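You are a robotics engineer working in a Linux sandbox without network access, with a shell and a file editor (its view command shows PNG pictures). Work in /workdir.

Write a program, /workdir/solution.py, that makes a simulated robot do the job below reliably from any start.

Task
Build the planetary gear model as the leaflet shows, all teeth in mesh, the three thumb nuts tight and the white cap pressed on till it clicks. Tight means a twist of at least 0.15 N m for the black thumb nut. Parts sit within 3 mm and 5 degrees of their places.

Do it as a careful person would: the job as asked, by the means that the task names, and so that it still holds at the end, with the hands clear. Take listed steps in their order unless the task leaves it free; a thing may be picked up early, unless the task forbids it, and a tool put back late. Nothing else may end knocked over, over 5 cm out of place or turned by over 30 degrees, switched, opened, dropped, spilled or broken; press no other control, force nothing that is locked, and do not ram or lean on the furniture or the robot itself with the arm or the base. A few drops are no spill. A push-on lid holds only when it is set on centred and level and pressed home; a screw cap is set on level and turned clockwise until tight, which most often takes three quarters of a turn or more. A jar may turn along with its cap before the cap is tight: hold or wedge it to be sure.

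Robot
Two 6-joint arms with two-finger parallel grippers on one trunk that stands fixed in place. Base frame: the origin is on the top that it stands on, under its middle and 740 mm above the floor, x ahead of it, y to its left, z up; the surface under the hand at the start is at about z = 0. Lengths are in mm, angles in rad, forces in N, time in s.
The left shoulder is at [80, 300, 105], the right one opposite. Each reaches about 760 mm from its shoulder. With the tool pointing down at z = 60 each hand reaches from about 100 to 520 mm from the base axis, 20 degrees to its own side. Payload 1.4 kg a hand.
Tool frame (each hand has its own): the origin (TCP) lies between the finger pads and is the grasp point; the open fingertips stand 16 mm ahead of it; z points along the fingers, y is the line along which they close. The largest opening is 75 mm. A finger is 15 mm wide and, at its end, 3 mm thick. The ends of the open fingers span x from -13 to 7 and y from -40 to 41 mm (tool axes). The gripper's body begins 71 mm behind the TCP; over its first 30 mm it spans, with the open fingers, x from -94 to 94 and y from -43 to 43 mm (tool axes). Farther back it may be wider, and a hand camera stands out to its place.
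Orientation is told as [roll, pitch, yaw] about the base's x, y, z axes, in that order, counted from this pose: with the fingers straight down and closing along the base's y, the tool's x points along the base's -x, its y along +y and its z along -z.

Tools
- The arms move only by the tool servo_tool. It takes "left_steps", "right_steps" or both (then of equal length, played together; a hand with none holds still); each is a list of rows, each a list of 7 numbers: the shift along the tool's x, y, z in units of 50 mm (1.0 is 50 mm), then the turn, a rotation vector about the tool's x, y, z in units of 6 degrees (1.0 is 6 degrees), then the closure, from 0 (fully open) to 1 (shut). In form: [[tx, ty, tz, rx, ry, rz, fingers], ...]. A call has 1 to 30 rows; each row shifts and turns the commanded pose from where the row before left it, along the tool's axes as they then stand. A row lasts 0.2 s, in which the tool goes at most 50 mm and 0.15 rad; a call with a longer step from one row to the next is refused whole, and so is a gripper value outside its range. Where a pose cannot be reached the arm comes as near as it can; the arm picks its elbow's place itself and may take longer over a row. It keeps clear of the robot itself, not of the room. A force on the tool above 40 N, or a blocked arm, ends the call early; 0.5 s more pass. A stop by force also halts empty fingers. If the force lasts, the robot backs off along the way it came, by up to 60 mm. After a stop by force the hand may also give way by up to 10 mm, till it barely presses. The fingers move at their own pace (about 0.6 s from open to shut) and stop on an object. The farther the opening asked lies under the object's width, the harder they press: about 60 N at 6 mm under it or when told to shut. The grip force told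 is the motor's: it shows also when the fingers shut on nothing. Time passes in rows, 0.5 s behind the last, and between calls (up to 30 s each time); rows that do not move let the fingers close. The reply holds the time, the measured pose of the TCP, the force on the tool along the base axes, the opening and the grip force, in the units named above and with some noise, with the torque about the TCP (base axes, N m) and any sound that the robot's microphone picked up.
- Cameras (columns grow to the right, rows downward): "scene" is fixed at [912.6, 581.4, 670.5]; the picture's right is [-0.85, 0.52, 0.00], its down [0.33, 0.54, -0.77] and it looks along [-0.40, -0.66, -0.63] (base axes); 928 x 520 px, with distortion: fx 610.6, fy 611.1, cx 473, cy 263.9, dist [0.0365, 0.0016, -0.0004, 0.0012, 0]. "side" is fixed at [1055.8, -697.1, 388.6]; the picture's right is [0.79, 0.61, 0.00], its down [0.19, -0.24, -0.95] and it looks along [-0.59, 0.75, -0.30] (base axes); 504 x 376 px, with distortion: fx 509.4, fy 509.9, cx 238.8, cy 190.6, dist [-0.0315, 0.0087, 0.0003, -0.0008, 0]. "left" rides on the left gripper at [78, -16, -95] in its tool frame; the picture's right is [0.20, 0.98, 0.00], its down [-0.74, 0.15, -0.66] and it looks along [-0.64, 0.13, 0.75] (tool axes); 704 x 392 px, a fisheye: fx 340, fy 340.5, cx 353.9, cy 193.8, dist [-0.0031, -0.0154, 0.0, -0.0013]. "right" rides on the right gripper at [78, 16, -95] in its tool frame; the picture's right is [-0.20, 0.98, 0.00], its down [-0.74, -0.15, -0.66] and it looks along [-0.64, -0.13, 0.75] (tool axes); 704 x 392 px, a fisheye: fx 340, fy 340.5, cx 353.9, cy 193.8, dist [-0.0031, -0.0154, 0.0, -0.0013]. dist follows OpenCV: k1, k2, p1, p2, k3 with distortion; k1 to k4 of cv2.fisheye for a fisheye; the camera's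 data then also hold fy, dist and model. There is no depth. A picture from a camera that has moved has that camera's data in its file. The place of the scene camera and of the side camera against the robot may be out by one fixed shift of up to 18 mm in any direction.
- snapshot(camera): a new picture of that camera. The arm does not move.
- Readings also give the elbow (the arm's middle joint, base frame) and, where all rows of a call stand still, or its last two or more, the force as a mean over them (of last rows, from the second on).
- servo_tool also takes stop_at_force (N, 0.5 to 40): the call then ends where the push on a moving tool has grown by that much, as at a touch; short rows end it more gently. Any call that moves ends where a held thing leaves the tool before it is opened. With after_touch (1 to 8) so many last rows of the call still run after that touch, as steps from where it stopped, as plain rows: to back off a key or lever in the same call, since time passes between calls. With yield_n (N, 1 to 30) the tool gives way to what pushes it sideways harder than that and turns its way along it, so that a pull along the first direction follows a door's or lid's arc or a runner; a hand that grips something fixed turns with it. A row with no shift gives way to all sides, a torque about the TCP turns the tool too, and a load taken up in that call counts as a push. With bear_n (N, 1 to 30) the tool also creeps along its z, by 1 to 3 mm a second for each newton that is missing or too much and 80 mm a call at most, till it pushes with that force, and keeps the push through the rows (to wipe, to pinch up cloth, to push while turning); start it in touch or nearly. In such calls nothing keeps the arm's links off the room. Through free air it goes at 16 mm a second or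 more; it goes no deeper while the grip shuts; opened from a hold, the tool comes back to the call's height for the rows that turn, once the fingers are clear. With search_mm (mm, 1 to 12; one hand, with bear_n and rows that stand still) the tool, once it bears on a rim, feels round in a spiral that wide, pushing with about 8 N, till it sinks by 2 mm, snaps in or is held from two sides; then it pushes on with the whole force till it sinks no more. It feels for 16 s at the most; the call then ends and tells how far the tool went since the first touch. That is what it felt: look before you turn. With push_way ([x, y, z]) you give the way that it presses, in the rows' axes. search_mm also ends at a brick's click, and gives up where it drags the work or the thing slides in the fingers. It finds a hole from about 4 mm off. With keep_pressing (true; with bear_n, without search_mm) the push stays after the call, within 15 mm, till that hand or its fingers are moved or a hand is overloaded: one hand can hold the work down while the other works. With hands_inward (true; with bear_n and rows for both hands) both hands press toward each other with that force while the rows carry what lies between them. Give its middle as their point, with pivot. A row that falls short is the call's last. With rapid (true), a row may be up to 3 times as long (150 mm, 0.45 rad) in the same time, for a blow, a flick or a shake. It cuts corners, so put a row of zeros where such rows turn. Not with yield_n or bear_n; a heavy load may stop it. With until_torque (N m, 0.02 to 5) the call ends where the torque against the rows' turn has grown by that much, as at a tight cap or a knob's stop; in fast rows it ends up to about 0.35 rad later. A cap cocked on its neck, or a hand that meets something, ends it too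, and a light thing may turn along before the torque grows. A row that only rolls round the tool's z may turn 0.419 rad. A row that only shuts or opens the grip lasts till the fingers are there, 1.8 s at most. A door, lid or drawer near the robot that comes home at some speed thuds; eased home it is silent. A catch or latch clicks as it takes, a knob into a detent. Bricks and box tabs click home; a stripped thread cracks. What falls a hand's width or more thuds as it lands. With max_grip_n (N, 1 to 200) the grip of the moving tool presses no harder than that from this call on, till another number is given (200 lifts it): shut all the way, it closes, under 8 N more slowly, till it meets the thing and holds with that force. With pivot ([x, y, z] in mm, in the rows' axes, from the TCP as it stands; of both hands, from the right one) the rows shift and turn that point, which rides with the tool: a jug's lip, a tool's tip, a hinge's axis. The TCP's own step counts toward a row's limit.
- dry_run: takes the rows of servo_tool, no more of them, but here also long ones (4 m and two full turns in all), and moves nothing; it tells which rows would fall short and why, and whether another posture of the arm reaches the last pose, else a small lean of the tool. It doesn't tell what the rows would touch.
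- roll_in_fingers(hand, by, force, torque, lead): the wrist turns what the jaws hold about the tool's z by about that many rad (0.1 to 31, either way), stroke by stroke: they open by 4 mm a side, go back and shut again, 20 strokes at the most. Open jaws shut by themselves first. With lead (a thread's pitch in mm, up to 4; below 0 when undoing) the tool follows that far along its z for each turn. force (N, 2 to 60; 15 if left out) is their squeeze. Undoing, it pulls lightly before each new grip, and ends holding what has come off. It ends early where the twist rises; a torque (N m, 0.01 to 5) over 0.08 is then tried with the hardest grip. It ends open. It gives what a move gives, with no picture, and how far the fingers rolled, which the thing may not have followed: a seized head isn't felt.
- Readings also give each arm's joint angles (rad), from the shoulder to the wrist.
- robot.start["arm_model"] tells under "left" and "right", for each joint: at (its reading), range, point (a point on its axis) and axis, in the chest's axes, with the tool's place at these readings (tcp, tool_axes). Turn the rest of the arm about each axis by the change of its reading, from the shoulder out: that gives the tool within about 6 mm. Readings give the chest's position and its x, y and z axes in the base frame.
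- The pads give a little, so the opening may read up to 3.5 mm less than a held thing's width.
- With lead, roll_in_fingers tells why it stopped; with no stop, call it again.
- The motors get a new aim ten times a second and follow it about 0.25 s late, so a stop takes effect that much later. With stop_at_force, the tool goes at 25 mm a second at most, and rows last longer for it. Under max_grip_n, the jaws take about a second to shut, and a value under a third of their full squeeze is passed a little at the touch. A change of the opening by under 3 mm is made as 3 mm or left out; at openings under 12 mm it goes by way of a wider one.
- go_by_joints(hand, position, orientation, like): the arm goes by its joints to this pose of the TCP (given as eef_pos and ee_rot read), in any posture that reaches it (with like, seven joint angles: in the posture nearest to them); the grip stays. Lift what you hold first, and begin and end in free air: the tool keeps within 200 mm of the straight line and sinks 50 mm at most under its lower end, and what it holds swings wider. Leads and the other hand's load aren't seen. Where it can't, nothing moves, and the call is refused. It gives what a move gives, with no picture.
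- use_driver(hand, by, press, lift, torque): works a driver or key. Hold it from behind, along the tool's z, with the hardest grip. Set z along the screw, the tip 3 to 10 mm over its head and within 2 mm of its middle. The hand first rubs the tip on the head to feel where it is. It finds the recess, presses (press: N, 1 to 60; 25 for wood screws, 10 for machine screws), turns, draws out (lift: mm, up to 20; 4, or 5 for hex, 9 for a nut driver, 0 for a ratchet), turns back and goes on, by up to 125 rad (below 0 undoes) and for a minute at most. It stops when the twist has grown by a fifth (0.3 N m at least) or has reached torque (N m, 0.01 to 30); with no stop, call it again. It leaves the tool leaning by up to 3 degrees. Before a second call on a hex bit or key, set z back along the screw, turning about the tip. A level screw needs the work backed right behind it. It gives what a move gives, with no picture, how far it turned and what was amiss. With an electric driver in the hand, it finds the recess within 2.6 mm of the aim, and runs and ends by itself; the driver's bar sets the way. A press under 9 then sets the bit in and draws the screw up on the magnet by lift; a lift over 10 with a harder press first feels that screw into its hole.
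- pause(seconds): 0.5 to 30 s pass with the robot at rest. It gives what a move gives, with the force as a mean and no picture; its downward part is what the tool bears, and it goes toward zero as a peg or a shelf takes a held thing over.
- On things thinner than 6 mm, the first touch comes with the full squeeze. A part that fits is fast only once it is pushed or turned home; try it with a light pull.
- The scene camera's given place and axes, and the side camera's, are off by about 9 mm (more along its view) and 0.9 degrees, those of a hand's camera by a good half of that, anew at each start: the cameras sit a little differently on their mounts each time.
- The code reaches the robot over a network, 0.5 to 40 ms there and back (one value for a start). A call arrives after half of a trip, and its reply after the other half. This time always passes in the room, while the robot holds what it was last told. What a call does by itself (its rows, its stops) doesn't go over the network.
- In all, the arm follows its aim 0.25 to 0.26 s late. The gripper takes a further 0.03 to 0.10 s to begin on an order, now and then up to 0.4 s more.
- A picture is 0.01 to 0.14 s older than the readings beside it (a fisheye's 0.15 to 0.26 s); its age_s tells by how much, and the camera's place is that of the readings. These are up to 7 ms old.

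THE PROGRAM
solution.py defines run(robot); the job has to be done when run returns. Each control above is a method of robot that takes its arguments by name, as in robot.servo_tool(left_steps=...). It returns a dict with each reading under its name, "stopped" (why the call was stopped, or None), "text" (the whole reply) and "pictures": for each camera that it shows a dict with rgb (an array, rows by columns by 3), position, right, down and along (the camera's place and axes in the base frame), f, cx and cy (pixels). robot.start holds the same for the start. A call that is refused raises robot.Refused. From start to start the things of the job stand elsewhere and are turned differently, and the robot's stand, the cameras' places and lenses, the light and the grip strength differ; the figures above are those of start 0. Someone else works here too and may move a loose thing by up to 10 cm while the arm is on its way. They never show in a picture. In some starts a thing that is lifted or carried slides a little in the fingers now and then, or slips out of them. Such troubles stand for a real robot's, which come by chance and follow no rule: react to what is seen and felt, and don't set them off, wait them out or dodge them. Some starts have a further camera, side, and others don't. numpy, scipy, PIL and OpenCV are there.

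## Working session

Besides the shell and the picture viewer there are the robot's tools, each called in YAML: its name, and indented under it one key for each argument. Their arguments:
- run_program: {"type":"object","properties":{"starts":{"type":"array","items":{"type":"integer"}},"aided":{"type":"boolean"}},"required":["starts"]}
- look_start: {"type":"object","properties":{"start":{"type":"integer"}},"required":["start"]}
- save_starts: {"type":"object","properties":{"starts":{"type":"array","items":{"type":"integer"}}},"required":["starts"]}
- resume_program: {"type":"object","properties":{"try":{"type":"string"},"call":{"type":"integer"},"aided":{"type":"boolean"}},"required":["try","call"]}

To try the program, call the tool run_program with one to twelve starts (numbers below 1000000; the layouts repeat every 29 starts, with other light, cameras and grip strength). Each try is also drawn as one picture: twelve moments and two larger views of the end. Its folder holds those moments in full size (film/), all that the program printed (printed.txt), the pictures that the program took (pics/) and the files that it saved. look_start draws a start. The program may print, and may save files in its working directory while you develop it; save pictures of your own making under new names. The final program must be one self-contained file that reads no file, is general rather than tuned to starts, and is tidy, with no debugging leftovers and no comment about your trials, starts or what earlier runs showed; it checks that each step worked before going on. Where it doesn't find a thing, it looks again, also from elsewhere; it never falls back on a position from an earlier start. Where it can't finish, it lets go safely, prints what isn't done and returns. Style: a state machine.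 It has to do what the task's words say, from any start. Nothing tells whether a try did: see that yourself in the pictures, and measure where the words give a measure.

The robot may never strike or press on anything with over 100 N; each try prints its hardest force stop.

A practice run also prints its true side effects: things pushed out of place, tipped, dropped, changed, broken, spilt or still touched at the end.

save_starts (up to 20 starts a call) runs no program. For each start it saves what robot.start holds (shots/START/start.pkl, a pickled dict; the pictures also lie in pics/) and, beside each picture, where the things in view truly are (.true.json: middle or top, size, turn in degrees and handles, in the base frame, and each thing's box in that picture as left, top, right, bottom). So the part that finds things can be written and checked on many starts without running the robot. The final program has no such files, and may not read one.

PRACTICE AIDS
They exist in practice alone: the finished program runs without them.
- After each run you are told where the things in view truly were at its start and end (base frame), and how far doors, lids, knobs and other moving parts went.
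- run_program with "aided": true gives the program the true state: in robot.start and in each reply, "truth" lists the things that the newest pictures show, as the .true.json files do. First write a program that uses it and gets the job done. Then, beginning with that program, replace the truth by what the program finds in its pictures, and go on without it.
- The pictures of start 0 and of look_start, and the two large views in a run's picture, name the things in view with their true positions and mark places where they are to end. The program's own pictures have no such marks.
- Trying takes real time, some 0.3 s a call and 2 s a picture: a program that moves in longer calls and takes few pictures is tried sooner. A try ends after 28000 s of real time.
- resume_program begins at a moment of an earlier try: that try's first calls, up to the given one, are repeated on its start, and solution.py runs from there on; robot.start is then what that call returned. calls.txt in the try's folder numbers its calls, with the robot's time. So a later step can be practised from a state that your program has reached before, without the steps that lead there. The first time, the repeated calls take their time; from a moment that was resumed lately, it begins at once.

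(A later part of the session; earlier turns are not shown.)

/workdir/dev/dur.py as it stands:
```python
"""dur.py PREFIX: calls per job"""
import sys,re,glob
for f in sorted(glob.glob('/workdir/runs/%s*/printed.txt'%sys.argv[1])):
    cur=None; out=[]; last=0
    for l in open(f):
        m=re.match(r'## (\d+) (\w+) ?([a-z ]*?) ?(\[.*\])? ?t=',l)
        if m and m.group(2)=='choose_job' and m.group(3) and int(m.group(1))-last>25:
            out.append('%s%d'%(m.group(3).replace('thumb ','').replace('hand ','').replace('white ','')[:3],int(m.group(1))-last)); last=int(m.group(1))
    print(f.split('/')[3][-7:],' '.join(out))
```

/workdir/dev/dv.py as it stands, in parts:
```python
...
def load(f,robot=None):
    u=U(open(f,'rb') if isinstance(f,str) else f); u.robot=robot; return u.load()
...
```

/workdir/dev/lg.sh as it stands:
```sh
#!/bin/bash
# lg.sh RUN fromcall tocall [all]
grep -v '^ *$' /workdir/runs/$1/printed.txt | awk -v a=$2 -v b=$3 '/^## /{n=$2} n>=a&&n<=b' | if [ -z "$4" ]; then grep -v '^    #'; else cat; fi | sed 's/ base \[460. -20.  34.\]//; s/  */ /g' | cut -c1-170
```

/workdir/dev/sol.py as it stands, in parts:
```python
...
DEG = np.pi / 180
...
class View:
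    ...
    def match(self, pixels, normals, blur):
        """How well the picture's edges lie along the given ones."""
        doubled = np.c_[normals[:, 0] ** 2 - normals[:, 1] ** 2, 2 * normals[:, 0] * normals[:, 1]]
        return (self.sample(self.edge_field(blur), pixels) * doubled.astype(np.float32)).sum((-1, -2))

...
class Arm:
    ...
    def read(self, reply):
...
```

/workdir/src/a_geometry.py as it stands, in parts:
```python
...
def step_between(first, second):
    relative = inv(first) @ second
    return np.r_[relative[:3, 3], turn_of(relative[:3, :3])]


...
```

run_program:
  starts: [32,33,34,35,36,37,38,39]
  aided: true

```text
start 32: the program ran to its end; ended at 1868 s after 1308 calls; force stops 0; side effects: none; picture: runs/026_start32/film.png
truly, at the start (base frame, mm): sealed bearing middle [555.0, 125.0, 13.0], turned 90.0 degrees; sealed bearing middle [555.0, -240.0, 13.0], turned 90.0 degrees; sealed bearing middle [555.0, -300.0, 13.0], turned 90.0 degrees; sealed bearing middle [555.0, -360.0, 13.0], turned 90.0 degrees; sun gear middle [375.0, 135.0, 39.0], turned 90.0 degrees; planet gear middle [370.0, -170.0, 18.0], turned 90.0 degrees; planet gear middle [455.0, -170.0, 18.0], turned 90.0 degrees; planet gear middle [540.0, -170.0, 18.0], turned 90.0 degrees; ring gear middle [415.0, -312.0, 19.0], turned 90.0 degrees; planet carrier middle [394.0, 275.0, 20.0], turned 90.0 degrees; hand wheel middle [470.0, 140.0, 16.0], turned 90.0 degrees; black thumb nut middle [555.0, 195.0, 16.0], turned 90.0 degrees; black thumb nut middle [555.0, 255.0, 16.0], turned 90.0 degrees; black thumb nut middle [555.0, 315.0, 16.0], turned 90.0 degrees; shaft cap middle [495.0, 235.0, 16.0], turned 90.0 degrees; gear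 model base middle [460.0, -20.0, 34.0], turned 90.0 degrees
truly, at the end (base frame, mm): sealed bearing middle [483.0, 19.0, 24.0], turned 76.0 degrees; sealed bearing middle [415.0, -20.0, 24.0], turned 125.0 degrees; sealed bearing middle [483.0, -59.0, 24.0], turned 121.0 degrees; sealed bearing middle [461.0, -20.0, 24.0], turned 132.0 degrees; sun gear middle [461.0, -20.0, 51.0], turned 52.0 degrees; planet gear middle [483.0, 19.0, 30.0], turned 151.0 degrees; planet gear middle [415.0, -19.0, 30.0], turned 103.0 degrees; planet gear middle [483.0, -59.0, 30.0], turned -160.0 degrees; ring gear middle [461.0, -19.0, 29.0], turned 142.0 degrees; planet carrier middle [449.0, -19.0, 42.0], turned 90.0 degrees; hand wheel middle [461.0, -20.0, 66.0], turned 52.0 degrees; black thumb nut middle [415.0, -20.0, 52.0], turned 40.0 degrees; black thumb nut middle [483.0, 19.0, 52.0], turned 39.0 degrees; black thumb nut middle [483.0, -59.0, 52.0], turned 13.0 degrees; shaft cap middle [461.0, -20.0, 80.0], turned 60.0 degrees
9 0.46] [-0.07  0.28 -0.07]
   => 1290 released TRUE [1. 0.] z 54.6 yaw 60.0 tilt 0 base [460. -20.  34.]
    #1290 CAP 0.91/88 [446.82 -30.32  73.57] d[-0.34 -0.39 -0.08] [-0.4  -0.72  0.  ]
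## 1290 choose_job white cap [0 0] t=1836 real=4644
## 1290 tidy_up white cap [0 0] t=1836 real=4644
    # anchor left (False, 115) [-0.36 -0.17 -0.1   0.02  0.17 -0.04] dt 0.8
    #1294 LEAFLET 1.00/288 [ 296.15 -121.45    4.5 ] d[3.27 3.93 4.5 ] [ 0.15 -0.9  -0.01]
    #1296 LEAFLET 1.00/288 [ 296.14 -121.48    4.48] d[3.25 3.89 4.48] [ 0.14 -0.92  0.01]
    settle True 0 [ 0.02 -1.73 -1.65] [-0.33 -0.11 -0.43] q2 1.68
    # grip 2.8 34.1
    #1300 LEAFLET 0.98/288 [ 296.63 -121.54    4.71] d[3.74 3.83 4.71] [ 0.19 -0.93 -0.12]
    # anchor left (False, 69) [ -1.29  -0.3   -0.73  -7.48 -17.46  14.12] dt 0.7
    #1307 LEAFLET 0.95/288 [285.   -26.17   4.89] d[-5.06  4.37  4.89] [ 0.22 -0.68 -2.12]
## 1308 report white cap [0 0] t=1868 real=4680
The model is built.
END call 1308 t=1868 real=4680

start 33: the program ran to its end; ended at 1709 s after 1205 calls; force stops 0; side effects: none; picture: runs/026_start33/film.png
truly, at the start (base frame, mm): sealed bearing middle [555.0, 125.0, 13.0], turned 90.0 degrees; sealed bearing middle [555.0, -240.0, 13.0], turned 90.0 degrees; sealed bearing middle [555.0, -300.0, 13.0], turned 90.0 degrees; sealed bearing middle [555.0, -360.0, 13.0], turned 90.0 degrees; sun gear middle [375.0, 135.0, 39.0], turned 90.0 degrees; planet gear middle [370.0, -170.0, 18.0], turned 90.0 degrees; planet gear middle [455.0, -170.0, 18.0], turned 90.0 degrees; planet gear middle [540.0, -170.0, 18.0], turned 90.0 degrees; ring gear middle [415.0, -312.0, 19.0], turned 90.0 degrees; planet carrier middle [394.0, 275.0, 20.0], turned 90.0 degrees; hand wheel middle [470.0, 140.0, 16.0], turned 90.0 degrees; black thumb nut middle [555.0, 195.0, 16.0], turned 90.0 degrees; black thumb nut middle [555.0, 255.0, 16.0], turned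 90.0 degrees; black thumb nut middle [555.0, 315.0, 16.0], turned 90.0 degrees; shaft cap middle [495.0, 235.0, 16.0], turned 90.0 degrees; gear model base middle [460.0, -20.0, 34.0], turned 90.0 degrees
truly, at the end (base frame, mm): sealed bearing middle [483.0, 19.0, 24.0], turned 76.0 degrees; sealed bearing middle [415.0, -20.0, 24.0], turned 122.0 degrees; sealed bearing middle [483.0, -59.0, 24.0], turned 122.0 degrees; sealed bearing middle [460.0, -20.0, 24.0], turned 130.0 degrees; sun gear middle [460.0, -20.0, 51.0], turned 24.0 degrees; planet gear middle [415.0, -20.0, 30.0], turned 131.0 degrees; planet gear middle [483.0, -59.0, 30.0], turned -130.0 degrees; planet gear middle [483.0, 19.0, 30.0], turned 178.0 degrees; ring gear middle [461.0, -19.0, 29.0], turned 144.0 degrees; planet carrier middle [449.0, -19.0, 42.0], turned 90.0 degrees; hand wheel middle [460.0, -20.0, 66.0], turned 84.0 degrees; black thumb nut middle [415.0, -20.0, 52.0], turned 45.0 degrees; black thumb nut middle [483.0, 19.0, 52.0], turned 30.0 degrees; black thumb nut middle [483.0, -59.0, 52.0], turned 30.0 degrees; shaft cap middle [460.0, -20.0, 80.0], turned 60.0 degrees
0.22 0.48] [0.14 0.23 0.08]
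   => 1187 released TRUE [0. 0.] z 54.6 yaw 60.0 tilt 0 base [460. -20.  34.]
    #1187 CAP 0.82/89 [452.45 -36.56  73.5 ] d[-0.09 -0.16 -0.16] [-0.44 -0.67  0.  ]
## 1187 choose_job white cap [0 0] t=1676 real=4028
## 1187 tidy_up white cap [0 0] t=1676 real=4028
    # anchor left (False, 113) [ 0.    0.46 -1.18  0.45 -0.01  0.  ] dt 0.7
    #1191 LEAFLET 1.00/288 [ 302.76 -122.83    0.39] d[0.31 0.34 0.39] [-0.33 -0.75  0.  ]
    #1193 LEAFLET 1.00/288 [ 302.74 -122.9     0.35] d[0.27 0.25 0.35] [-0.33 -0.77  0.  ]
    settle True 0 [ 1.62 -1.83 -1.38] [-0.56 -0.18 -0.13] q2 1.66
    # grip 2.8 34.1
    #1197 LEAFLET 0.98/288 [ 302.83 -123.07    0.28] d[0.36 0.11 0.28] [-0.29 -0.79 -0.07]
    # anchor left (False, 70) [ -0.52   2.05  -4.36  -4.37 -15.64   9.9 ] dt 0.7
    #1204 LEAFLET 0.87/288 [288.77 -34.14   0.08] d[-8.57 -1.03  0.08] [-0.22 -0.65 -2.2 ]
## 1205 report white cap [0 0] t=1709 real=4059
The model is built.
END call 1205 t=1709 real=4059

start 34: the program ran to its end; ended at 1842 s after 1326 calls; force stops 0; side effects: none; picture: runs/026_start34/film.png
truly, at the start (base frame, mm): sealed bearing middle [555.0, 125.0, 13.0], turned 90.0 degrees; sealed bearing middle [555.0, -240.0, 13.0], turned 90.0 degrees; sealed bearing middle [555.0, -300.0, 13.0], turned 90.0 degrees; sealed bearing middle [555.0, -360.0, 13.0], turned 90.0 degrees; sun gear middle [375.0, 135.0, 39.0], turned 90.0 degrees; planet gear middle [370.0, -170.0, 18.0], turned 90.0 degrees; planet gear middle [455.0, -170.0, 18.0], turned 90.0 degrees; planet gear middle [540.0, -170.0, 18.0], turned 90.0 degrees; ring gear middle [415.0, -312.0, 19.0], turned 90.0 degrees; planet carrier middle [394.0, 275.0, 20.0], turned 90.0 degrees; hand wheel middle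 [470.0, 140.0, 16.0], turned 90.0 degrees; black thumb nut middle [555.0, 195.0, 16.0], turned 90.0 degrees; black thumb nut middle [555.0, 255.0, 16.0], turned 90.0 degrees; black thumb nut middle [555.0, 315.0, 16.0], turned 90.0 degrees; shaft cap middle [495.0, 235.0, 16.0], turned 90.0 degrees; gear model base middle [460.0, -20.0, 34.0], turned 90.0 degrees
truly, at the end (base frame, mm): sealed bearing middle [483.0, 19.0, 24.0], turned 76.0 degrees; sealed bearing middle [415.0, -19.0, 24.0], turned 122.0 degrees; sealed bearing middle [483.0, -59.0, 24.0], turned 122.0 degrees; sealed bearing middle [460.0, -20.0, 24.0], turned 134.0 degrees; sun gear middle [460.0, -19.0, 51.0], turned 55.0 degrees; planet gear middle [415.0, -19.0, 30.0], turned 101.0 degrees; planet gear middle [483.0, -59.0, 30.0], turned -162.0 degrees; planet gear middle [483.0, 19.0, 30.0], turned 147.0 degrees; ring gear middle [461.0, -19.0, 29.0], turned 134.0 degrees; planet carrier middle [449.0, -19.0, 42.0], turned 90.0 degrees; hand wheel middle [460.0, -20.0, 66.0], turned 55.0 degrees; black thumb nut middle [483.0, -59.0, 52.0], turned 40.0 degrees; black thumb nut middle [415.0, -19.0, 52.0], turned 10.0 degrees; black thumb nut middle [483.0, 19.0, 52.0], turned 42.0 degrees; shaft cap middle [460.0, -20.0, 80.0], turned 61.0 degrees
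[ 0.06  0.12 -0.12]
   => 1308 released TRUE [0. 0.] z 54.6 yaw 61.0 tilt 0 base [460. -20.  34.]
    #1308 CAP 0.82/89 [436.05 -10.31  73.45] d[-0.33  0.08 -0.08] [-0.56 -0.09 -0.  ]
## 1308 choose_job white cap [0 0] t=1809 real=4360
## 1308 tidy_up white cap [0 0] t=1809 real=4360
    # anchor left (False, 71) [ 0.18  0.   -0.   -0.01 -0.08  0.02] dt 0.7
    #1312 LEAFLET 0.97/288 [ 288.04 -124.24    0.48] d[ 1.04 -0.41  0.48] [ 0.09 -0.72  0.09]
    #1314 LEAFLET 0.95/288 [ 287.64 -124.11    0.3 ] d[ 0.16 -0.17  0.3 ] [ 0.12 -0.7  -0.04]
    settle True 0 [ 0.19 -2.14 -0.96] [-0.07 -0.25 -0.22] q2 1.60
    # grip 2.9 41.3
    #1318 LEAFLET 0.91/288 [ 291.86 -125.08    1.96] d[ 4.52 -1.38  1.96] [ 0.04 -0.65  0.07]
    # anchor left (False, 70) [ -1.69   0.01  -0.37  -9.37 -22.2   12.05] dt 0.8
    #1325 LEAFLET 0.93/288 [278.31 -17.87   2.35] d[-4.85 -3.2   2.35] [-0.11 -0.73 -2.17]
## 1326 report white cap [0 0] t=1842 real=4392
The model is built.
END call 1326 t=1842 real=4392

start 35: the program ran to its end; ended at 1766 s after 1234 calls; force stops 0; side effects: none; picture: runs/026_start35/film.png
truly, at the start (base frame, mm): sealed bearing middle [555.0, 125.0, 13.0], turned 90.0 degrees; sealed bearing middle [555.0, -240.0, 13.0], turned 90.0 degrees; sealed bearing middle [555.0, -300.0, 13.0], turned 90.0 degrees; sealed bearing middle [555.0, -360.0, 13.0], turned 90.0 degrees; sun gear middle [375.0, 135.0, 39.0], turned 90.0 degrees; planet gear middle [370.0, -170.0, 18.0], turned 90.0 degrees; planet gear middle [455.0, -170.0, 18.0], turned 90.0 degrees; planet gear middle [540.0, -170.0, 18.0], turned 90.0 degrees; ring gear middle [415.0, -312.0, 19.0], turned 90.0 degrees; planet carrier middle [394.0, 275.0, 20.0], turned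 90.0 degrees; hand wheel middle [470.0, 140.0, 16.0], turned 90.0 degrees; black thumb nut middle [555.0, 195.0, 16.0], turned 90.0 degrees; black thumb nut middle [555.0, 255.0, 16.0], turned 90.0 degrees; black thumb nut middle [555.0, 315.0, 16.0], turned 90.0 degrees; shaft cap middle [495.0, 235.0, 16.0], turned 90.0 degrees; gear model base middle [460.0, -20.0, 34.0], turned 90.0 degrees
truly, at the end (base frame, mm): sealed bearing middle [483.0, 19.0, 24.0], turned 78.0 degrees; sealed bearing middle [415.0, -19.0, 24.0], turned 120.0 degrees; sealed bearing middle [460.0, -20.0, 24.0], turned 124.0 degrees; sealed bearing middle [483.0, -59.0, 24.0], turned 132.0 degrees; sun gear middle [460.0, -19.0, 51.0], turned -9.0 degrees; planet gear middle [483.0, 19.0, 30.0], turned -147.0 degrees; planet gear middle [483.0, -59.0, 30.0], turned -97.0 degrees; planet gear middle [415.0, -20.0, 30.0], turned -170.0 degrees; ring gear middle [461.0, -19.0, 29.0], turned 155.0 degrees; planet carrier middle [449.0, -19.0, 42.0], turned 90.0 degrees; hand wheel middle [460.0, -19.0, 66.0], turned 51.0 degrees; black thumb nut middle [415.0, -20.0, 52.0], turned 38.0 degrees; black thumb nut middle [483.0, 19.0, 52.0], turned 43.0 degrees; black thumb nut middle [482.0, -59.0, 52.0], turned 31.0 degrees; shaft cap middle [460.0, -20.0, 80.0], turned 61.0 degrees
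[ 0.02  0.16 -0.09]
   => 1216 released TRUE [0. 0.] z 54.6 yaw 61.0 tilt 0 base [460. -20.  34.]
    #1216 CAP 0.89/88 [449.33 -64.25  73.78] d[-0.38 -0.19  0.02] [-0.23 -0.53  0.  ]
## 1216 choose_job white cap [0 0] t=1734 real=4267
## 1216 tidy_up white cap [0 0] t=1734 real=4267
    # anchor left (False, 91) [ 0.62  0.08 -0.12 -0.18  1.71  0.07] dt 0.7
    #1220 LEAFLET 1.00/288 [ 309.77 -111.13    9.74] d[10.91 10.58  9.74] [ 0.4  -1.2   0.01]
    #1222 LEAFLET 1.00/288 [ 309.83 -111.07    9.77] d[11.01 10.65  9.77] [ 0.4  -1.19 -0.01]
    settle True 0 [ 0.51 -2.65 -1.7 ] [-0.75  0.03 -0.19] q2 1.81
    # grip 2.8 36.2
    #1226 LEAFLET 0.98/288 [ 310.18 -111.16    9.97] d[11.33 10.53  9.97] [ 0.41 -1.22 -0.1 ]
    # anchor left (False, 65) [ -0.12   0.24  -3.63  -4.83 -17.92  14.98] dt 0.7
    #1233 LEAFLET 0.91/288 [296.44 -54.9   10.24] d[ 1.94 10.26 10.24] [ 0.44 -1.05 -1.9 ]
## 1234 report white cap [0 0] t=1766 real=4299
The model is built.
END call 1234 t=1766 real=4299

start 36: the program ran to its end; ended at 1774 s after 1281 calls; force stops 0; side effects: none; picture: runs/026_start36/film.png
truly, at the start (base frame, mm): sealed bearing middle [555.0, 125.0, 13.0], turned 90.0 degrees; sealed bearing middle [555.0, -240.0, 13.0], turned 90.0 degrees; sealed bearing middle [555.0, -300.0, 13.0], turned 90.0 degrees; sealed bearing middle [555.0, -360.0, 13.0], turned 90.0 degrees; sun gear middle [375.0, 135.0, 39.0], turned 90.0 degrees; planet gear middle [370.0, -170.0, 18.0], turned 90.0 degrees; planet gear middle [455.0, -170.0, 18.0], turned 90.0 degrees; planet gear middle [540.0, -170.0, 18.0], turned 90.0 degrees; ring gear middle [415.0, -312.0, 19.0], turned 90.0 degrees; planet carrier middle [394.0, 275.0, 20.0], turned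 90.0 degrees; hand wheel middle [470.0, 140.0, 16.0], turned 90.0 degrees; black thumb nut middle [555.0, 195.0, 16.0], turned 90.0 degrees; black thumb nut middle [555.0, 255.0, 16.0], turned 90.0 degrees; black thumb nut middle [555.0, 315.0, 16.0], turned 90.0 degrees; shaft cap middle [495.0, 235.0, 16.0], turned 90.0 degrees; gear model base middle [460.0, -20.0, 34.0], turned 90.0 degrees
truly, at the end (base frame, mm): sealed bearing middle [483.0, 19.0, 24.0], turned 78.0 degrees; sealed bearing middle [415.0, -20.0, 24.0], turned 122.0 degrees; sealed bearing middle [483.0, -59.0, 24.0], turned 121.0 degrees; sealed bearing middle [460.0, -19.0, 24.0], turned 134.0 degrees; sun gear middle [460.0, -19.0, 51.0], turned 57.0 degrees; planet gear middle [415.0, -19.0, 30.0], turned 100.0 degrees; planet gear middle [483.0, -59.0, 30.0], turned 172.0 degrees; planet gear middle [483.0, 19.0, 30.0], turned 145.0 degrees; ring gear middle [461.0, -20.0, 29.0], turned 125.0 degrees; planet carrier middle [449.0, -19.0, 42.0], turned 90.0 degrees; hand wheel middle [460.0, -19.0, 66.0], turned 57.0 degrees; black thumb nut middle [415.0, -19.0, 52.0], turned 45.0 degrees; black thumb nut middle [483.0, 19.0, 52.0], turned 46.0 degrees; black thumb nut middle [483.0, -59.0, 52.0], turned 35.0 degrees; shaft cap middle [461.0, -20.0, 80.0], turned 63.0 degrees
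 -0.17  0.38] [-0.11  0.14  0.04]
   => 1263 released TRUE [1. 0.] z 54.6 yaw 63.0 tilt 0 base [460. -20.  34.]
    #1263 CAP 0.86/88 [439.71 -29.55  73.52] d[-0.13 -0.2  -0.04] [-0.59 -0.26  0.  ]
## 1263 choose_job white cap [0 0] t=1742 real=4302
## 1263 tidy_up white cap [0 0] t=1742 real=4302
    # anchor left (False, 135) [ 0.37  0.07 -0.11 -0.17 -0.17  0.05] dt 0.7
    #1267 LEAFLET 1.00/282 [ 291.42 -121.62    0.75] d[0.58 0.49 0.75] [-0.02 -0.86 -0.  ]
    #1269 LEAFLET 1.00/282 [ 291.43 -121.61    0.76] d[0.57 0.48 0.76] [-0.03 -0.86  0.  ]
    settle True 0 [ 0.67 -2.65 -1.35] [-0.19  0.06 -0.41] q2 1.70
    # grip 2.9 39.6
    #1273 LEAFLET 0.98/282 [ 291.68 -121.67    0.71] d[0.82 0.42 0.71] [-0.03 -0.76 -0.02]
    # anchor left (False, 68) [ 0.65 -0.35  0.27 -6.46 -8.43  7.12] dt 0.7
    #1280 LEAFLET 0.99/288 [280.13 -24.62   0.69] d[-4.39  3.26  0.69] [ 0.04 -0.94 -1.09]
## 1281 report white cap [0 0] t=1774 real=4336
The model is built.
END call 1281 t=1774 real=4336

start 37: the program ran to its end; ended at 1992 s after 1347 calls; force stops 0; side effects: none; picture: runs/026_start37/film.png
truly, at the start (base frame, mm): sealed bearing middle [555.0, 125.0, 13.0], turned 90.0 degrees; sealed bearing middle [555.0, -240.0, 13.0], turned 90.0 degrees; sealed bearing middle [555.0, -300.0, 13.0], turned 90.0 degrees; sealed bearing middle [555.0, -360.0, 13.0], turned 90.0 degrees; sun gear middle [375.0, 135.0, 39.0], turned 90.0 degrees; planet gear middle [370.0, -170.0, 18.0], turned 90.0 degrees; planet gear middle [455.0, -170.0, 18.0], turned 90.0 degrees; planet gear middle [540.0, -170.0, 18.0], turned 90.0 degrees; ring gear middle [415.0, -312.0, 19.0], turned 90.0 degrees; planet carrier middle [394.0, 275.0, 20.0], turned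 90.0 degrees; hand wheel middle [470.0, 140.0, 16.0], turned 90.0 degrees; black thumb nut middle [555.0, 195.0, 16.0], turned 90.0 degrees; black thumb nut middle [555.0, 255.0, 16.0], turned 90.0 degrees; black thumb nut middle [555.0, 315.0, 16.0], turned 90.0 degrees; shaft cap middle [495.0, 235.0, 16.0], turned 90.0 degrees; gear model base middle [460.0, -20.0, 34.0], turned 90.0 degrees
truly, at the end (base frame, mm): sealed bearing middle [483.0, 19.0, 24.0], turned 76.0 degrees; sealed bearing middle [460.0, -19.0, 24.0], turned 117.0 degrees; sealed bearing middle [415.0, -20.0, 24.0], turned 127.0 degrees; sealed bearing middle [483.0, -58.0, 24.0], turned 126.0 degrees; sun gear middle [460.0, -20.0, 51.0], turned 40.0 degrees; planet gear middle [415.0, -19.0, 30.0], turned 115.0 degrees; planet gear middle [483.0, -59.0, 30.0], turned -147.0 degrees; planet gear middle [483.0, 19.0, 30.0], turned 162.0 degrees; ring gear middle [461.0, -19.0, 29.0], turned 130.0 degrees; planet carrier middle [449.0, -20.0, 42.0], turned 90.0 degrees; hand wheel middle [460.0, -20.0, 66.0], turned 101.0 degrees; black thumb nut middle [415.0, -20.0, 52.0], turned 45.0 degrees; black thumb nut middle [483.0, 19.0, 52.0], turned 52.0 degrees; black thumb nut middle [483.0, -59.0, 52.0], turned 34.0 degrees; shaft cap middle [461.0, -20.0, 80.0], turned 58.0 degrees
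5] [0.07 0.28 0.11]
   => 1329 released TRUE [1. 0.] z 54.6 yaw 58.0 tilt 0 base [460. -20.  34.]
    #1329 CAP 0.84/89 [478.71 -19.98  73.35] d[-0.24  0.07 -0.18] [-0.49 -0.48  0.  ]
## 1329 choose_job white cap [0 0] t=1958 real=4834
## 1329 tidy_up white cap [0 0] t=1958 real=4834
    # anchor left (False, 69) [-0.    0.09 -0.11 -0.17  0.   -0.  ] dt 0.7
    #1333 LEAFLET 0.99/288 [ 330.69 -123.69    0.5 ] d[ 0.54 -0.37  0.5 ] [ 0.18 -0.54  0.01]
    #1335 LEAFLET 0.99/288 [ 330.65 -123.67    0.47] d[ 0.49 -0.34  0.47] [ 0.2  -0.52  0.  ]
    settle True 0 [ 1.06 -0.55 -1.65] [-0.14 -0.27 -0.16] q2 1.61
    # grip 2.9 36.7
    #1339 LEAFLET 0.98/288 [ 330.98 -123.47    0.03] d[ 0.83 -0.15  0.03] [ 0.18 -0.58 -0.41]
    # anchor left (False, 69) [ -3.38   2.62  -0.53  -4.22 -22.41  12.11] dt 0.8
    #1346 LEAFLET 0.97/288 [317.54 -20.48   1.5 ] d[-6.59 -0.46  1.5 ] [ 0.14 -0.43 -1.36]
## 1347 report white cap [0 0] t=1992 real=4869
The model is built.
END call 1347 t=1992 real=4869

start 38: the program ran to its end; ended at 1831 s after 1303 calls; force stops 0; side effects: none; picture: runs/026_start38/film.png
truly, at the start (base frame, mm): sealed bearing middle [555.0, 125.0, 13.0], turned 90.0 degrees; sealed bearing middle [555.0, -240.0, 13.0], turned 90.0 degrees; sealed bearing middle [555.0, -300.0, 13.0], turned 90.0 degrees; sealed bearing middle [555.0, -360.0, 13.0], turned 90.0 degrees; sun gear middle [375.0, 135.0, 39.0], turned 90.0 degrees; planet gear middle [370.0, -170.0, 18.0], turned 90.0 degrees; planet gear middle [455.0, -170.0, 18.0], turned 90.0 degrees; planet gear middle [540.0, -170.0, 18.0], turned 90.0 degrees; ring gear middle [415.0, -312.0, 19.0], turned 90.0 degrees; planet carrier middle [394.0, 275.0, 20.0], turned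 90.0 degrees; hand wheel middle [470.0, 140.0, 16.0], turned 90.0 degrees; black thumb nut middle [555.0, 195.0, 16.0], turned 90.0 degrees; black thumb nut middle [555.0, 255.0, 16.0], turned 90.0 degrees; black thumb nut middle [555.0, 315.0, 16.0], turned 90.0 degrees; shaft cap middle [495.0, 235.0, 16.0], turned 90.0 degrees; gear model base middle [460.0, -20.0, 34.0], turned 90.0 degrees
truly, at the end (base frame, mm): sealed bearing middle [482.0, 19.0, 24.0], turned 115.0 degrees; sealed bearing middle [415.0, -20.0, 24.0], turned 121.0 degrees; sealed bearing middle [483.0, -59.0, 24.0], turned 119.0 degrees; sealed bearing middle [460.0, -20.0, 24.0], turned 132.0 degrees; sun gear middle [460.0, -20.0, 51.0], turned 39.0 degrees; planet gear middle [483.0, 19.0, 30.0], turned 165.0 degrees; planet gear middle [483.0, -59.0, 30.0], turned -146.0 degrees; planet gear middle [415.0, -20.0, 30.0], turned 141.0 degrees; ring gear middle [461.0, -20.0, 29.0], turned 139.0 degrees; planet carrier middle [449.0, -20.0, 42.0], turned 90.0 degrees; hand wheel middle [460.0, -20.0, 66.0], turned 101.0 degrees; black thumb nut middle [415.0, -20.0, 52.0], turned 41.0 degrees; black thumb nut middle [483.0, 19.0, 52.0], turned 46.0 degrees; black thumb nut middle [482.0, -59.0, 52.0], turned 26.0 degrees; shaft cap middle [460.0, -20.0, 80.0], turned 61.0 degrees
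] d[ 0.09 -0.74  0.47] [-0.05  0.28  0.16]
   => 1285 released TRUE [0. 0.] z 54.6 yaw 61.0 tilt 0 base [460. -20.  34.]
    #1285 CAP 0.88/91 [467.2  -14.9   73.42] d[-0.11 -0.04 -0.23] [-0.02 -0.4   0.  ]
## 1285 choose_job white cap [0 0] t=1798 real=4479
## 1285 tidy_up white cap [0 0] t=1798 real=4479
    # anchor left (False, 123) [0. 0. 0. 0. 0. 0.] dt 0.7
    #1289 LEAFLET 1.00/287 [ 316.27 -125.77    0.09] d[0.07 0.08 0.09] [-0.47 -0.58 -0.  ]
    #1291 LEAFLET 1.00/287 [ 316.28 -125.8     0.1 ] d[0.08 0.02 0.1 ] [-0.47 -0.59 -0.  ]
    settle True 0 [ 1.46 -2.2  -2.39] [-0.68 -0.43 -0.18] q2 1.57
    # grip 2.8 36.2
    #1295 LEAFLET 0.98/287 [ 316.51 -125.86    0.12] d[ 0.3  -0.    0.12] [-0.46 -0.41 -0.06]
    # anchor left (False, 69) [ -5.37   0.49   0.23  -7.16 -27.75   6.93] dt 0.7
    #1302 LEAFLET 0.98/288 [302.43 -10.21  -0.62] d[-9.04  0.96 -0.62] [-0.43 -0.55 -2.16]
## 1303 report white cap [0 0] t=1831 real=4516
The model is built.
END call 1303 t=1831 real=4516

start 39: the program ran to its end; ended at 1885 s after 1347 calls; force stops 0; side effects: none; picture: runs/026_start39/film.png
truly, at the start (base frame, mm): sealed bearing middle [555.0, 125.0, 13.0], turned 90.0 degrees; sealed bearing middle [555.0, -240.0, 13.0], turned 90.0 degrees; sealed bearing middle [555.0, -300.0, 13.0], turned 90.0 degrees; sealed bearing middle [555.0, -360.0, 13.0], turned 90.0 degrees; sun gear middle [375.0, 135.0, 39.0], turned 90.0 degrees; planet gear middle [370.0, -170.0, 18.0], turned 90.0 degrees; planet gear middle [455.0, -170.0, 18.0], turned 90.0 degrees; planet gear middle [540.0, -170.0, 18.0], turned 90.0 degrees; ring gear middle [415.0, -312.0, 19.0], turned 90.0 degrees; planet carrier middle [394.0, 275.0, 20.0], turned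 90.0 degrees; hand wheel middle [470.0, 140.0, 16.0], turned 90.0 degrees; black thumb nut middle [555.0, 195.0, 16.0], turned 90.0 degrees; black thumb nut middle [555.0, 255.0, 16.0], turned 90.0 degrees; black thumb nut middle [555.0, 315.0, 16.0], turned 90.0 degrees; shaft cap middle [495.0, 235.0, 16.0], turned 90.0 degrees; gear model base middle [460.0, -20.0, 34.0], turned 90.0 degrees
truly, at the end (base frame, mm): sealed bearing middle [483.0, 19.0, 24.0], turned 76.0 degrees; sealed bearing middle [415.0, -20.0, 24.0], turned 121.0 degrees; sealed bearing middle [482.0, -59.0, 24.0], turned 122.0 degrees; sealed bearing middle [460.0, -20.0, 24.0], turned 132.0 degrees; sun gear middle [460.0, -20.0, 51.0], turned 43.0 degrees; planet gear middle [415.0, -19.0, 30.0], turned 112.0 degrees; planet gear middle [483.0, -59.0, 30.0], turned -151.0 degrees; planet gear middle [483.0, 19.0, 30.0], turned 160.0 degrees; ring gear middle [461.0, -19.0, 29.0], turned 137.0 degrees; planet carrier middle [449.0, -19.0, 42.0], turned 90.0 degrees; hand wheel middle [460.0, -20.0, 66.0], turned 43.0 degrees; black thumb nut middle [415.0, -20.0, 52.0], turned 47.0 degrees; black thumb nut middle [483.0, 19.0, 52.0], turned 45.0 degrees; black thumb nut middle [483.0, -59.0, 52.0], turned 32.0 degrees; shaft cap middle [460.0, -20.0, 80.0], turned 61.0 degrees
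[ 0.01  0.13 -0.15]
   => 1329 released TRUE [0. 0.] z 54.6 yaw 61.0 tilt 0 base [460. -20.  34.]
    #1329 CAP 0.89/87 [451.73 -20.89  73.6 ] d[-0.37 -0.09  0.19] [-0.13 -0.39  0.  ]
## 1329 choose_job white cap [0 0] t=1853 real=4588
## 1329 tidy_up white cap [0 0] t=1853 real=4588
    # anchor left (False, 75) [-1.48  0.94 -0.64  0.17 -0.26  0.07] dt 0.7
    #1333 LEAFLET 1.00/288 [ 298.84 -129.85   -5.35] d[-3.17 -3.29 -5.35] [-0.99 -1.21  0.  ]
    #1335 LEAFLET 1.00/288 [ 298.84 -129.83   -5.34] d[-3.17 -3.28 -5.34] [-1.   -1.21  0.01]
    settle True 0 [-0.29 -1.81 -1.04] [-0.13 -0.07 -0.33] q2 1.58
    # grip 2.7 49.7
    #1339 LEAFLET 0.98/288 [ 301.32 -129.26   -5.21] d[-0.69 -2.72 -5.21] [-1.   -1.15 -0.27]
    # anchor left (False, 69) [  0.09   0.25   0.13  -7.07 -22.06  14.02] dt 0.8
    #1346 LEAFLET 0.98/288 [290.11 -17.82  -6.93] d[-7.64 -0.97 -6.93] [-0.88 -1.13 -1.12]
## 1347 report white cap [0 0] t=1885 real=4623
The model is built.
END call 1347 t=1885 real=4623
```

```bash
cd /workdir; python3 dev/dur.py 026 | cut -c1-200; for s in runs/026*; do echo "== $s"; grep -E "^[a-z_]+: |^the |^no |stopped|thud|crack|not anchored" $s/printed.txt | sed 's/; the commanded.*//' | grep -v "torque" | cut -c1-150 | head -14; done
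```

```text
start32 bea112 bea55 bea55 bea86 sun54 pla88 pla48 pla73 rin70 car97 nut151 nut154 nut161 whe37 cap49
start33 bea104 bea47 bea50 bea83 sun45 pla80 pla67 pla57 rin56 car99 nut133 nut147 nut133 whe40 cap46
start34 bea115 bea48 bea87 bea109 sun46 pla101 pla51 pla47 rin51 car89 nut145 nut150 nut147 whe64 cap58
start35 bea137 bea42 bea59 bea102 sun45 pla82 pla48 pla66 rin48 car90 nut141 nut142 nut136 whe39 cap39
start36 bea108 bea47 bea47 bea84 sun49 pla84 pla48 pla107 rin77 car76 nut142 nut145 nut157 whe36 cap56
start37 bea116 bea59 bea92 bea82 sun73 pla80 pla49 pla46 rin48 car89 nut140 nut201 nut149 whe53 cap52
start38 bea119 bea59 bea45 bea48 bea58 sun50 pla84 pla42 pla45 rin46 car102 nut127 nut213 nut149 whe44 cap54
start39 bea110 bea48 bea50 bea94 sun42 pla93 pla60 pla60 rin41 car92 nut161 nut177 nut197 whe42 cap62
== runs/026_start32
  [589] stopped in row 6 (right hand): the held thing left the tool
carry_part: the right arm was stopped: stopped in row 6 (right hand): the held thing left the tool
== runs/026_start33
== runs/026_start34
  [212] stopped in row 10 (right hand): the arm was blocked (hand on something outside)
  [217] stopped in row 8 (right hand): the arm was blocked (hand on something outside)
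push_home: the bearing does not go home
== runs/026_start35
== runs/026_start36
== runs/026_start37
== runs/026_start38
== runs/026_start39
  [641] stopped in row 5 (left hand): the held thing left the tool
take_part: the left arm was stopped: stopped in row 5 (left hand): the held thing left the tool
```

View /workdir/runs/026_start37/film.png

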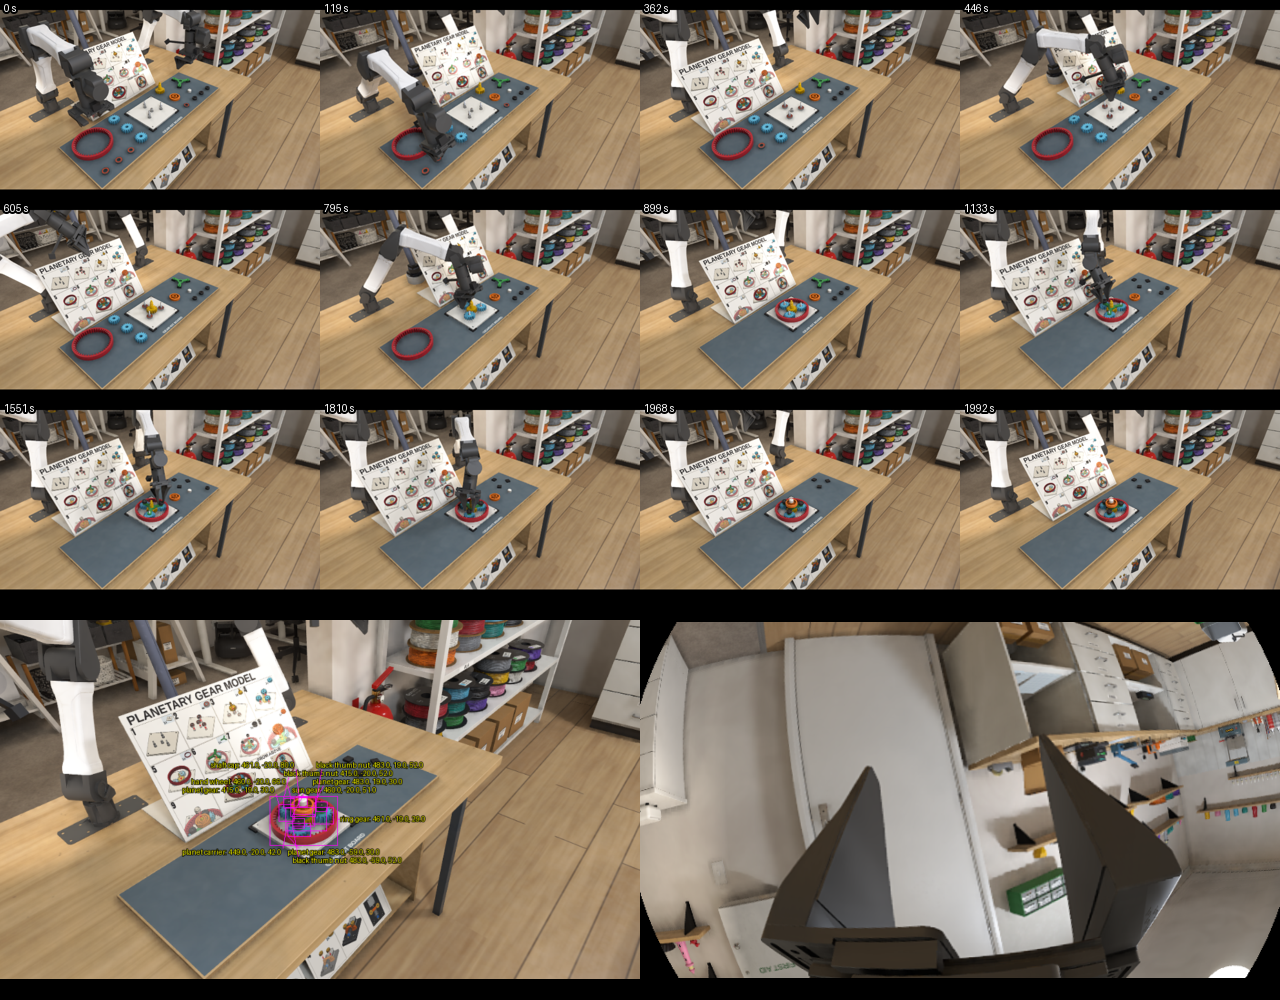

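```bash
cd /workdir; sh dev/lg.sh 026_start34 165 245 | cut -c1-160; echo; sh dev/lg.sh 026_start32 570 612 all | grep -v STACK | cut -c1-140 | head -24; echo; sh dev/lg.sh 026_start39 628 662 all | grep -v STACK | cut -c1-140 | head -20
```

```text
## 167 take_part bearing [0 0] t=213 real=362
 settle True 2 [ 0.83 -0.01 -5.98] [-0.36 -0.51 0.43] q2 1.12
## 178 carry_part bearing [0 0] t=226 real=402
 => 181 off [-2.58 0.54 54.6 ] tip [0.34 0.35] yaw 0.3 F [-1.4 -0.8 -1.5] w 26.9 TRUE [-3. 1.] z 54.6 yaw 133.0 tilt 0
## 181 line_up bearing [0 0] t=232 real=411
 => 184 off [-1.56 0.93 21. ] tip [0.4 0.36] yaw 0.1 F [-1.5 0.9 -2.1] w 26.9 TRUE [-2. 1.] z 20.6 yaw 133.0 tilt 0
 settle True 3 [ 0.03 0.34 -4.55] [ 0.62 -0.59 0.22] q2 1.16
 => 189 off [ 1.71 -1.56 21.37] tip [0.19 0.37] yaw -0.3 F [-0.5 -0.3 -0.4] w 26.9 TRUE [ 1. -2.] z 21.6 yaw 133.0 tilt 0
 settle True 5 [ 0.04 -0.13 -5.1 ] [ 0.92 -0.43 -0.76] q2 1.15
 => 196 off [ 0.41 0.68 21.82] tip [-0.2 0.6] yaw 0.8 F [-1.6 -0.7 -2. ] w 26.9 TRUE [0. 1.] z 21.6 yaw 134.0 tilt 1
## 196 pass_gate bearing [0 0] t=245 real=433
 => 201 off [-0.04 0. 14.28] tip [0.66 0.91] yaw 0.7 F [-3.6 -1.5 -2.2] w 26.9 TRUE [0. 0.] z 13.6 yaw 134.0 tilt 1
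## 201 line_up bearing [0 0] t=250 real=453
## 201 push_home bearing [0 0] t=250 real=453
 => 206 off [-0.12 -0.18 3.49] tip [ 0.07 -0.53] yaw 0.7 F [-0.8 -0.8 -1.1] w 26.6 TRUE [0. 0.] z 2.6 yaw 134.0 tilt 1
 => 211 off [-0.12 -0.13 3.42] tip [ 0.23 -0.72] yaw 0.7 F [-2.9 -1.7 -1.2] w 26.6 TRUE [0. 0.] z 2.6 yaw 134.0 tilt 1
 [212] stopped in row 10 (right hand): the arm was blocked (hand on something outside); the commanded pose is now the measured one
 => 216 off [-0.4 -0.18 3.55] tip [ 0.24 -0.81] yaw 0.8 F [-3.7 -2.1 1.1] w 26.6 TRUE [0. 0.] z 2.6 yaw 134.0 tilt 1
 [217] stopped in row 8 (right hand): the arm was blocked (hand on something outside); the commanded pose is now the measured one
 => 221 off [-0.43 -0.26 3.53] tip [ 0.07 -0.74] yaw 0.7 F [-2.5 -1.6 1.2] w 26.6 TRUE [0. 0.] z 2.6 yaw 134.0 tilt 1
push_home: the bearing does not go home
## 221 recover bearing [0 0] t=274 real=566
## 225 find_part bearing [0 0] t=279 real=582
## 230 take_part bearing [0 0] t=283 real=587
 settle True 4 [-0.23 -0.09 0. ] [ 0.23 -0.54 -0.62] q2 1.16
 => 241 off [-0.21 -0.25 3.48] tip [-0.22 -0.5 ] yaw -0.1 F [1.3 1.1 0.3] w 26.6 TRUE [0. 0.] z 2.6 yaw 134.0 tilt 1
## 241 push_home bearing [0 0] t=295 real=606
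 => 246 off [ 0.13 -0.1 1.68] tip [0.27 0.14] yaw -0.0 F [0.9 0.7 0.7] w 26.6 TRUE [0. 0.] z 1.6 yaw 134.0 tilt 0

## 571 choose_job planet gear [-45. 0.] t=708 real=1252
## 571 find_part ring gear [0 0] t=708 real=1252
 # anchor right (False, 108) [-0.88 -0.06 0.07 0.1 -0.06 0.01] dt 0.7
 #575 RING 0.92/439 [ 405.42 -328.66 11.22] d[2.36 4.2 2.22] [-0.75 0.35 0.32]
## 575 take_part ring gear [0 0] t=713 real=1257
 #578 RING 0.94/448 [ 405.89 -328.8 11.18] d[ 0.47 -0.14 -0.04] [-0.75 0.33 -0.1 ]
 settle True 5 [-0.46 -0.67 0.98] [ 0.72 -0.76 -0.61] q2 2.00
 # grip 12.2 47.1
 #588 RING 0.90/395 [ 409.46 -328.56 19.94] d[ 3.47 -0.23 -0.28] [-0.87 -0.02 2.56]
## 588 carry_part ring gear [0 0] t=727 real=1283
 [589] stopped in row 6 (right hand): the held thing left the tool; the commanded pose is now the measured one
carry_part: the right arm was stopped: stopped in row 6 (right hand): the held thing left the tool; the commanded pose is now the measured o
## 589 recover ring gear [0 0] t=730 real=1289
## 593 find_part ring gear [0 0] t=735 real=1292
 # anchor right (True, 63) [0. 0. 0. 0. 0. 0.] dt 0.8
 #598 RING 0.95/467 [ 433.59 -306.15 11.07] d[ 2.79 -1.78 2.07] [-0.53 0.21 -3.12]
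## 598 find_part ring gear [0 0] t=739 real=1296
 #601 RING 0.95/419 [ 433.75 -306.47 10.92] d[0.16 8.68 1.92] [-0.72 0.27 -3.06]
## 601 take_part ring gear [0 0] t=743 real=1301
 #604 RING 0.93/443 [ 434.11 -306.02 10.32] d[ 0.34 0.47 -0.6 ] [-0.58 0.25 -0. ]
 settle True 2 [ 0.74 -0.38 -0.63] [ 0.2 -0.8 1.07] q2 1.88
 # grip 12.2 42.8
 #611 RING 0.92/395 [ 434.61 -305.79 18.59] d[ 1.61 -0.52 -0.38] [-0.59 0.16 0.89]
## 611 carry_part ring gear [0 0] t=754 real=1329

## 631 find_part carrier [0 0] t=783 real=1312
 #634 CARRIER 0.97/312 [406.04 278.99 17.27] d[-1.4 -8.03 0.27] [ 0.15 -0.33 8.62]
## 634 take_part carrier [0 0] t=785 real=1316
 #637 CARRIER 0.98/245 [406.77 280.36 17.49] d[ 0.85 -1.3 0.22] [ 0.04 -0.3 0.19]
 settle True 1 [-0.41 0.13 0.03] [-0.59 -0.86 0.31] q2 2.20
 # grip 12.8 49.6
 [641] stopped in row 5 (left hand): the held thing left the tool; the commanded pose is now the measured one
take_part: the left arm was stopped: stopped in row 5 (left hand): the held thing left the tool; the commanded pose is now the measured one
## 641 recover carrier [0 0] t=794 real=1328
## 645 find_part carrier [0 0] t=799 real=1332
 # anchor left (True, 70) [ 2.67 0.14 0.12 0. -0.34 0.09] dt 0.7
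 #650 CARRIER 0.97/312 [405.57 279.92 17.94] d[7.48 0.07 0.94] [ 0.14 0.29 -1.36]
## 650 take_part carrier [0 0] t=804 real=1338
 #653 CARRIER 0.98/249 [405.86 280.16 17.61] d[ 0.29 0.24 -0.33] [ 0.28 0.15 -0.16]
 settle True 6 [-0.55 -0.24 -0.25] [-0.61 -1.03 -0.46] q2 2.20
 # grip 12.8 50.2
 #664 CARRIER 0.90/198 [406.52 279.69 29.65] d[ 1.15 0.57 -0.69] [0.27 0.21 0. ]
```

```bash
cd /workdir; python3 - <<'E'
import re,glob
for f in sorted(glob.glob('runs/026*/printed.txt')):
    out=[];last=None;tw=[]
    for l in open(f):
        m=re.match(r'## (\d+) (\w+) ?([a-z ]*?) ?(\[.*\])? ?t=',l)
        if m:
            if last and last[1] in('run_nut_down','tighten_nut'): out.append('%s%d%s'%(last[1][0],int(m.group(1))-last[0],' '+' '.join(tw) if tw else ''))
            if last and last[1]=='pass_gate' and 'nut' in m.group(3): out.append('g')
            last=(int(m.group(1)),m.group(2)); tw=[]
        m=re.match(r'\s+twist (\w+) (\S+) M \[\s*\S+\s+\S+\s+(\S+?)\s*\]',l)
        if m: tw.append('%s%s/%s'%(m.group(1)[0],m.group(2).split('.')[0],m.group(3)))
    print(f[9:16],' | '.join(out))
E
```

```text
start32 g | r66 | t34 F48/0.1 F49/0.13 T33/-0.2 T2/-0.31 | g | r72 | t31 F49/0.12 F48/0.14 T34/0.04 T2/-0.34 | g | r68 | t46 F49/0.13 F49/0.1 F48/0.14 T32/-0.12 T1/-0.23
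start33 g | r73 | t17 T7/-0.2 T4/-0.28 | g | r66 | t40 F49/0.11 F48/0.23 T39/0. T1/-0.21 | g | r69 | t19 T33/-0.01 T3/-0.27
start34 g | r74 | t16 T6/-0.35 T2/-0.24 | g | r78 | t19 T5/-0.01 T5/-0.14 | g | r70 | t21 T47/-0.16 T2/-0.33
start35 g | r72 | t18 T12/-0.11 T8/-0.12 | g | r73 | t23 F47/0.4 T3/-0.29 T2/-0.14 | g | r74 | t18 T44/-0.06 T3/-0.28
start36 g | r73 | t18 T7/-0.08 T2/-0.09 | g | r68 | t30 F47/0.42 T2/-0.21 T2/-0.27 | g | r71 | t47 F49/0.11 F49/0.1 F48/0.21 T15/-0.18 T3/-0.17
start37 g | r71 | t20 T3/-0.22 T3/-0.1 | g | r57 | t94 F48/0.14 F49/0.16 F49/0.14 F49/0.14 F49/0.11 F49/0.14 F49/0.16 F48/0.22 T23/0. T2/-0.22 | g | r66 | t41 F48/0.09 F49/0.13 F49/0.13 T36/-0.02 T3/-0.35
start38 g | r69 | t19 T42/-0.08 T3/-0.3 | g | r73 | t65 F49/0.12 F49/0.1 F48/0.12 F49/0.12 F49/0.1 T31/0.03 T2/-0.3 | g | r70 | t36 F49/0.14 F48/0.29 T17/-0.03 T1/-0.25
start39 g | r64 | t51 F49/0.14 F49/0.11 F49/0.1 F48/0.37 T5/-0.11 T3/-0.35 | g | r64 | t62 F49/0.15 F48/0.13 F48/0.11 F49/0.12 F49/0.11 T32/-0.04 T2/-0.2 | g | r62 | t79 F49/0.16 F48/0.12 F49/0.13 F48/0.13 F48/0.11 F49/0.11 F48/0.3 T9/-0.19 T8/-0.06
```

```bash
cd /workdir; grep -H "left the tool" runs/0*/printed.txt | grep "\[" | cut -c1-110 | head -20; python3 - <<'E'
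import sys; sys.path.insert(0,'dev')
from dv import *
for run in sorted(glob.glob('runs/02[56]*')):
    prev=None;out=[]
    for f in sorted(glob.glob(run+'/ck/*')):
        nm=os.path.basename(f)[5:-4]
        if nm not in('carry_part','line_up'): 
            if nm!='recover': prev=None
            continue
        if nm=='line_up' and prev is None: continue
        n,name,B=load(f)
        if nm=='carry_part': prev=(n,B.held.copy()); continue
        d=step_between(prev[1],B.held); 
        if norm(d[:3])>1.5 or norm(d[3:5])>2*DEG: out.append('%s@%d %s %s'%(B.job.part.name[:4],n,d[:3].round(1),(d[3:]/DEG).round(0)))
        prev=None
    print(run[5:],' | '.join(out)[:400])
E
```

```text
runs/014_start1/printed.txt:  [217] stopped in row 1 (left hand): the held thing left the tool; the commanded 
runs/022_start18/printed.txt:  [1113] stopped in row 8 (left hand): the held thing left the tool; the commande
runs/022_start19/printed.txt:  [1403] stopped in row 9 (left hand): the held thing left the tool; the commande
runs/022_start22/printed.txt:  [1536] stopped in row 13 (left hand): the held thing left the tool; the command
runs/025_start27/printed.txt:  [558] stopped in row 7 (right hand): the held thing left the tool; the commande
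runs/026_start32/printed.txt:  [589] stopped in row 6 (right hand): the held thing left the tool; the commande
runs/026_start39/printed.txt:  [641] stopped in row 5 (left hand): the held thing left the tool; the commanded
025_start24 bear@189 [-0.4  0.2 -3.3] [1. 0. 0.] | ring@596 [ 1.5  0.1 -3.9] [1. 2. 1.]
025_start25 plan@769 [0.3 0.  0.1] [ 1. -2. -0.]
025_start26 whit@1308 [-0.6  0.2 -1.8] [ 0. -0.  0.]
025_start27 
025_start28 
025_start29 
025_start30 ring@645 [ 2.9 -0.5 -0.5] [-0. -2.  2.]
025_start31 
026_start32 
026_start33 
026_start34 
026_start35 
026_start36 
026_start37 
026_start38 
026_start39 
```

```bash
cd /workdir; awk 'length>120{print FILENAME":"FNR": "length}' src/*.py; python3 - <<'E'
import ast,re,collections
s=open('/workdir/dev/sol.py').read(); t=ast.parse(s)
defs=set()
for n in ast.walk(t):
    if isinstance(n,(ast.FunctionDef,ast.ClassDef)): defs.add(n.name)
    if isinstance(n,ast.Name) and isinstance(n.ctx,ast.Store): defs.add(n.id)
    if isinstance(n,ast.Attribute) and isinstance(n.ctx,ast.Store): defs.add(n.attr)
used=collections.Counter()
for n in ast.walk(t):
    if isinstance(n,ast.Name) and isinstance(n.ctx,ast.Load): used[n.id]+=1
    if isinstance(n,ast.Attribute) and isinstance(n.ctx,ast.Load): used[n.attr]+=1
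print(sorted(d for d in defs if not used[d]))
# unused locals
for f in ast.walk(t):
    if isinstance(f,ast.FunctionDef):
        st={n.id for n in ast.walk(f) if isinstance(n,ast.Name) and isinstance(n.ctx,ast.Store)}|{a.arg for a in f.args.args}
        ld={n.id for n in ast.walk(f) if isinstance(n,ast.Name) and isinstance(n.ctx,ast.Load)}
        if st-ld-{'_','self'}: print(f.name,st-ld-{'_','self'})
E
grep -n "#" dev/sol.py | grep -v "^.*# --" | cut -c1-150 | wc -l; grep -n -i "start [0-9]\|trial\|debug\|earlier\|truth\|open(" dev/sol.py
```

```text
src/b_shapes.py:129: 123
src/d_arm.py:97: 122
src/d_arm.py:249: 122
src/f_builder.py:164: 124
src/f_builder.py:283: 123
['_', '__init__', 'lean_of', 'run']
46
```

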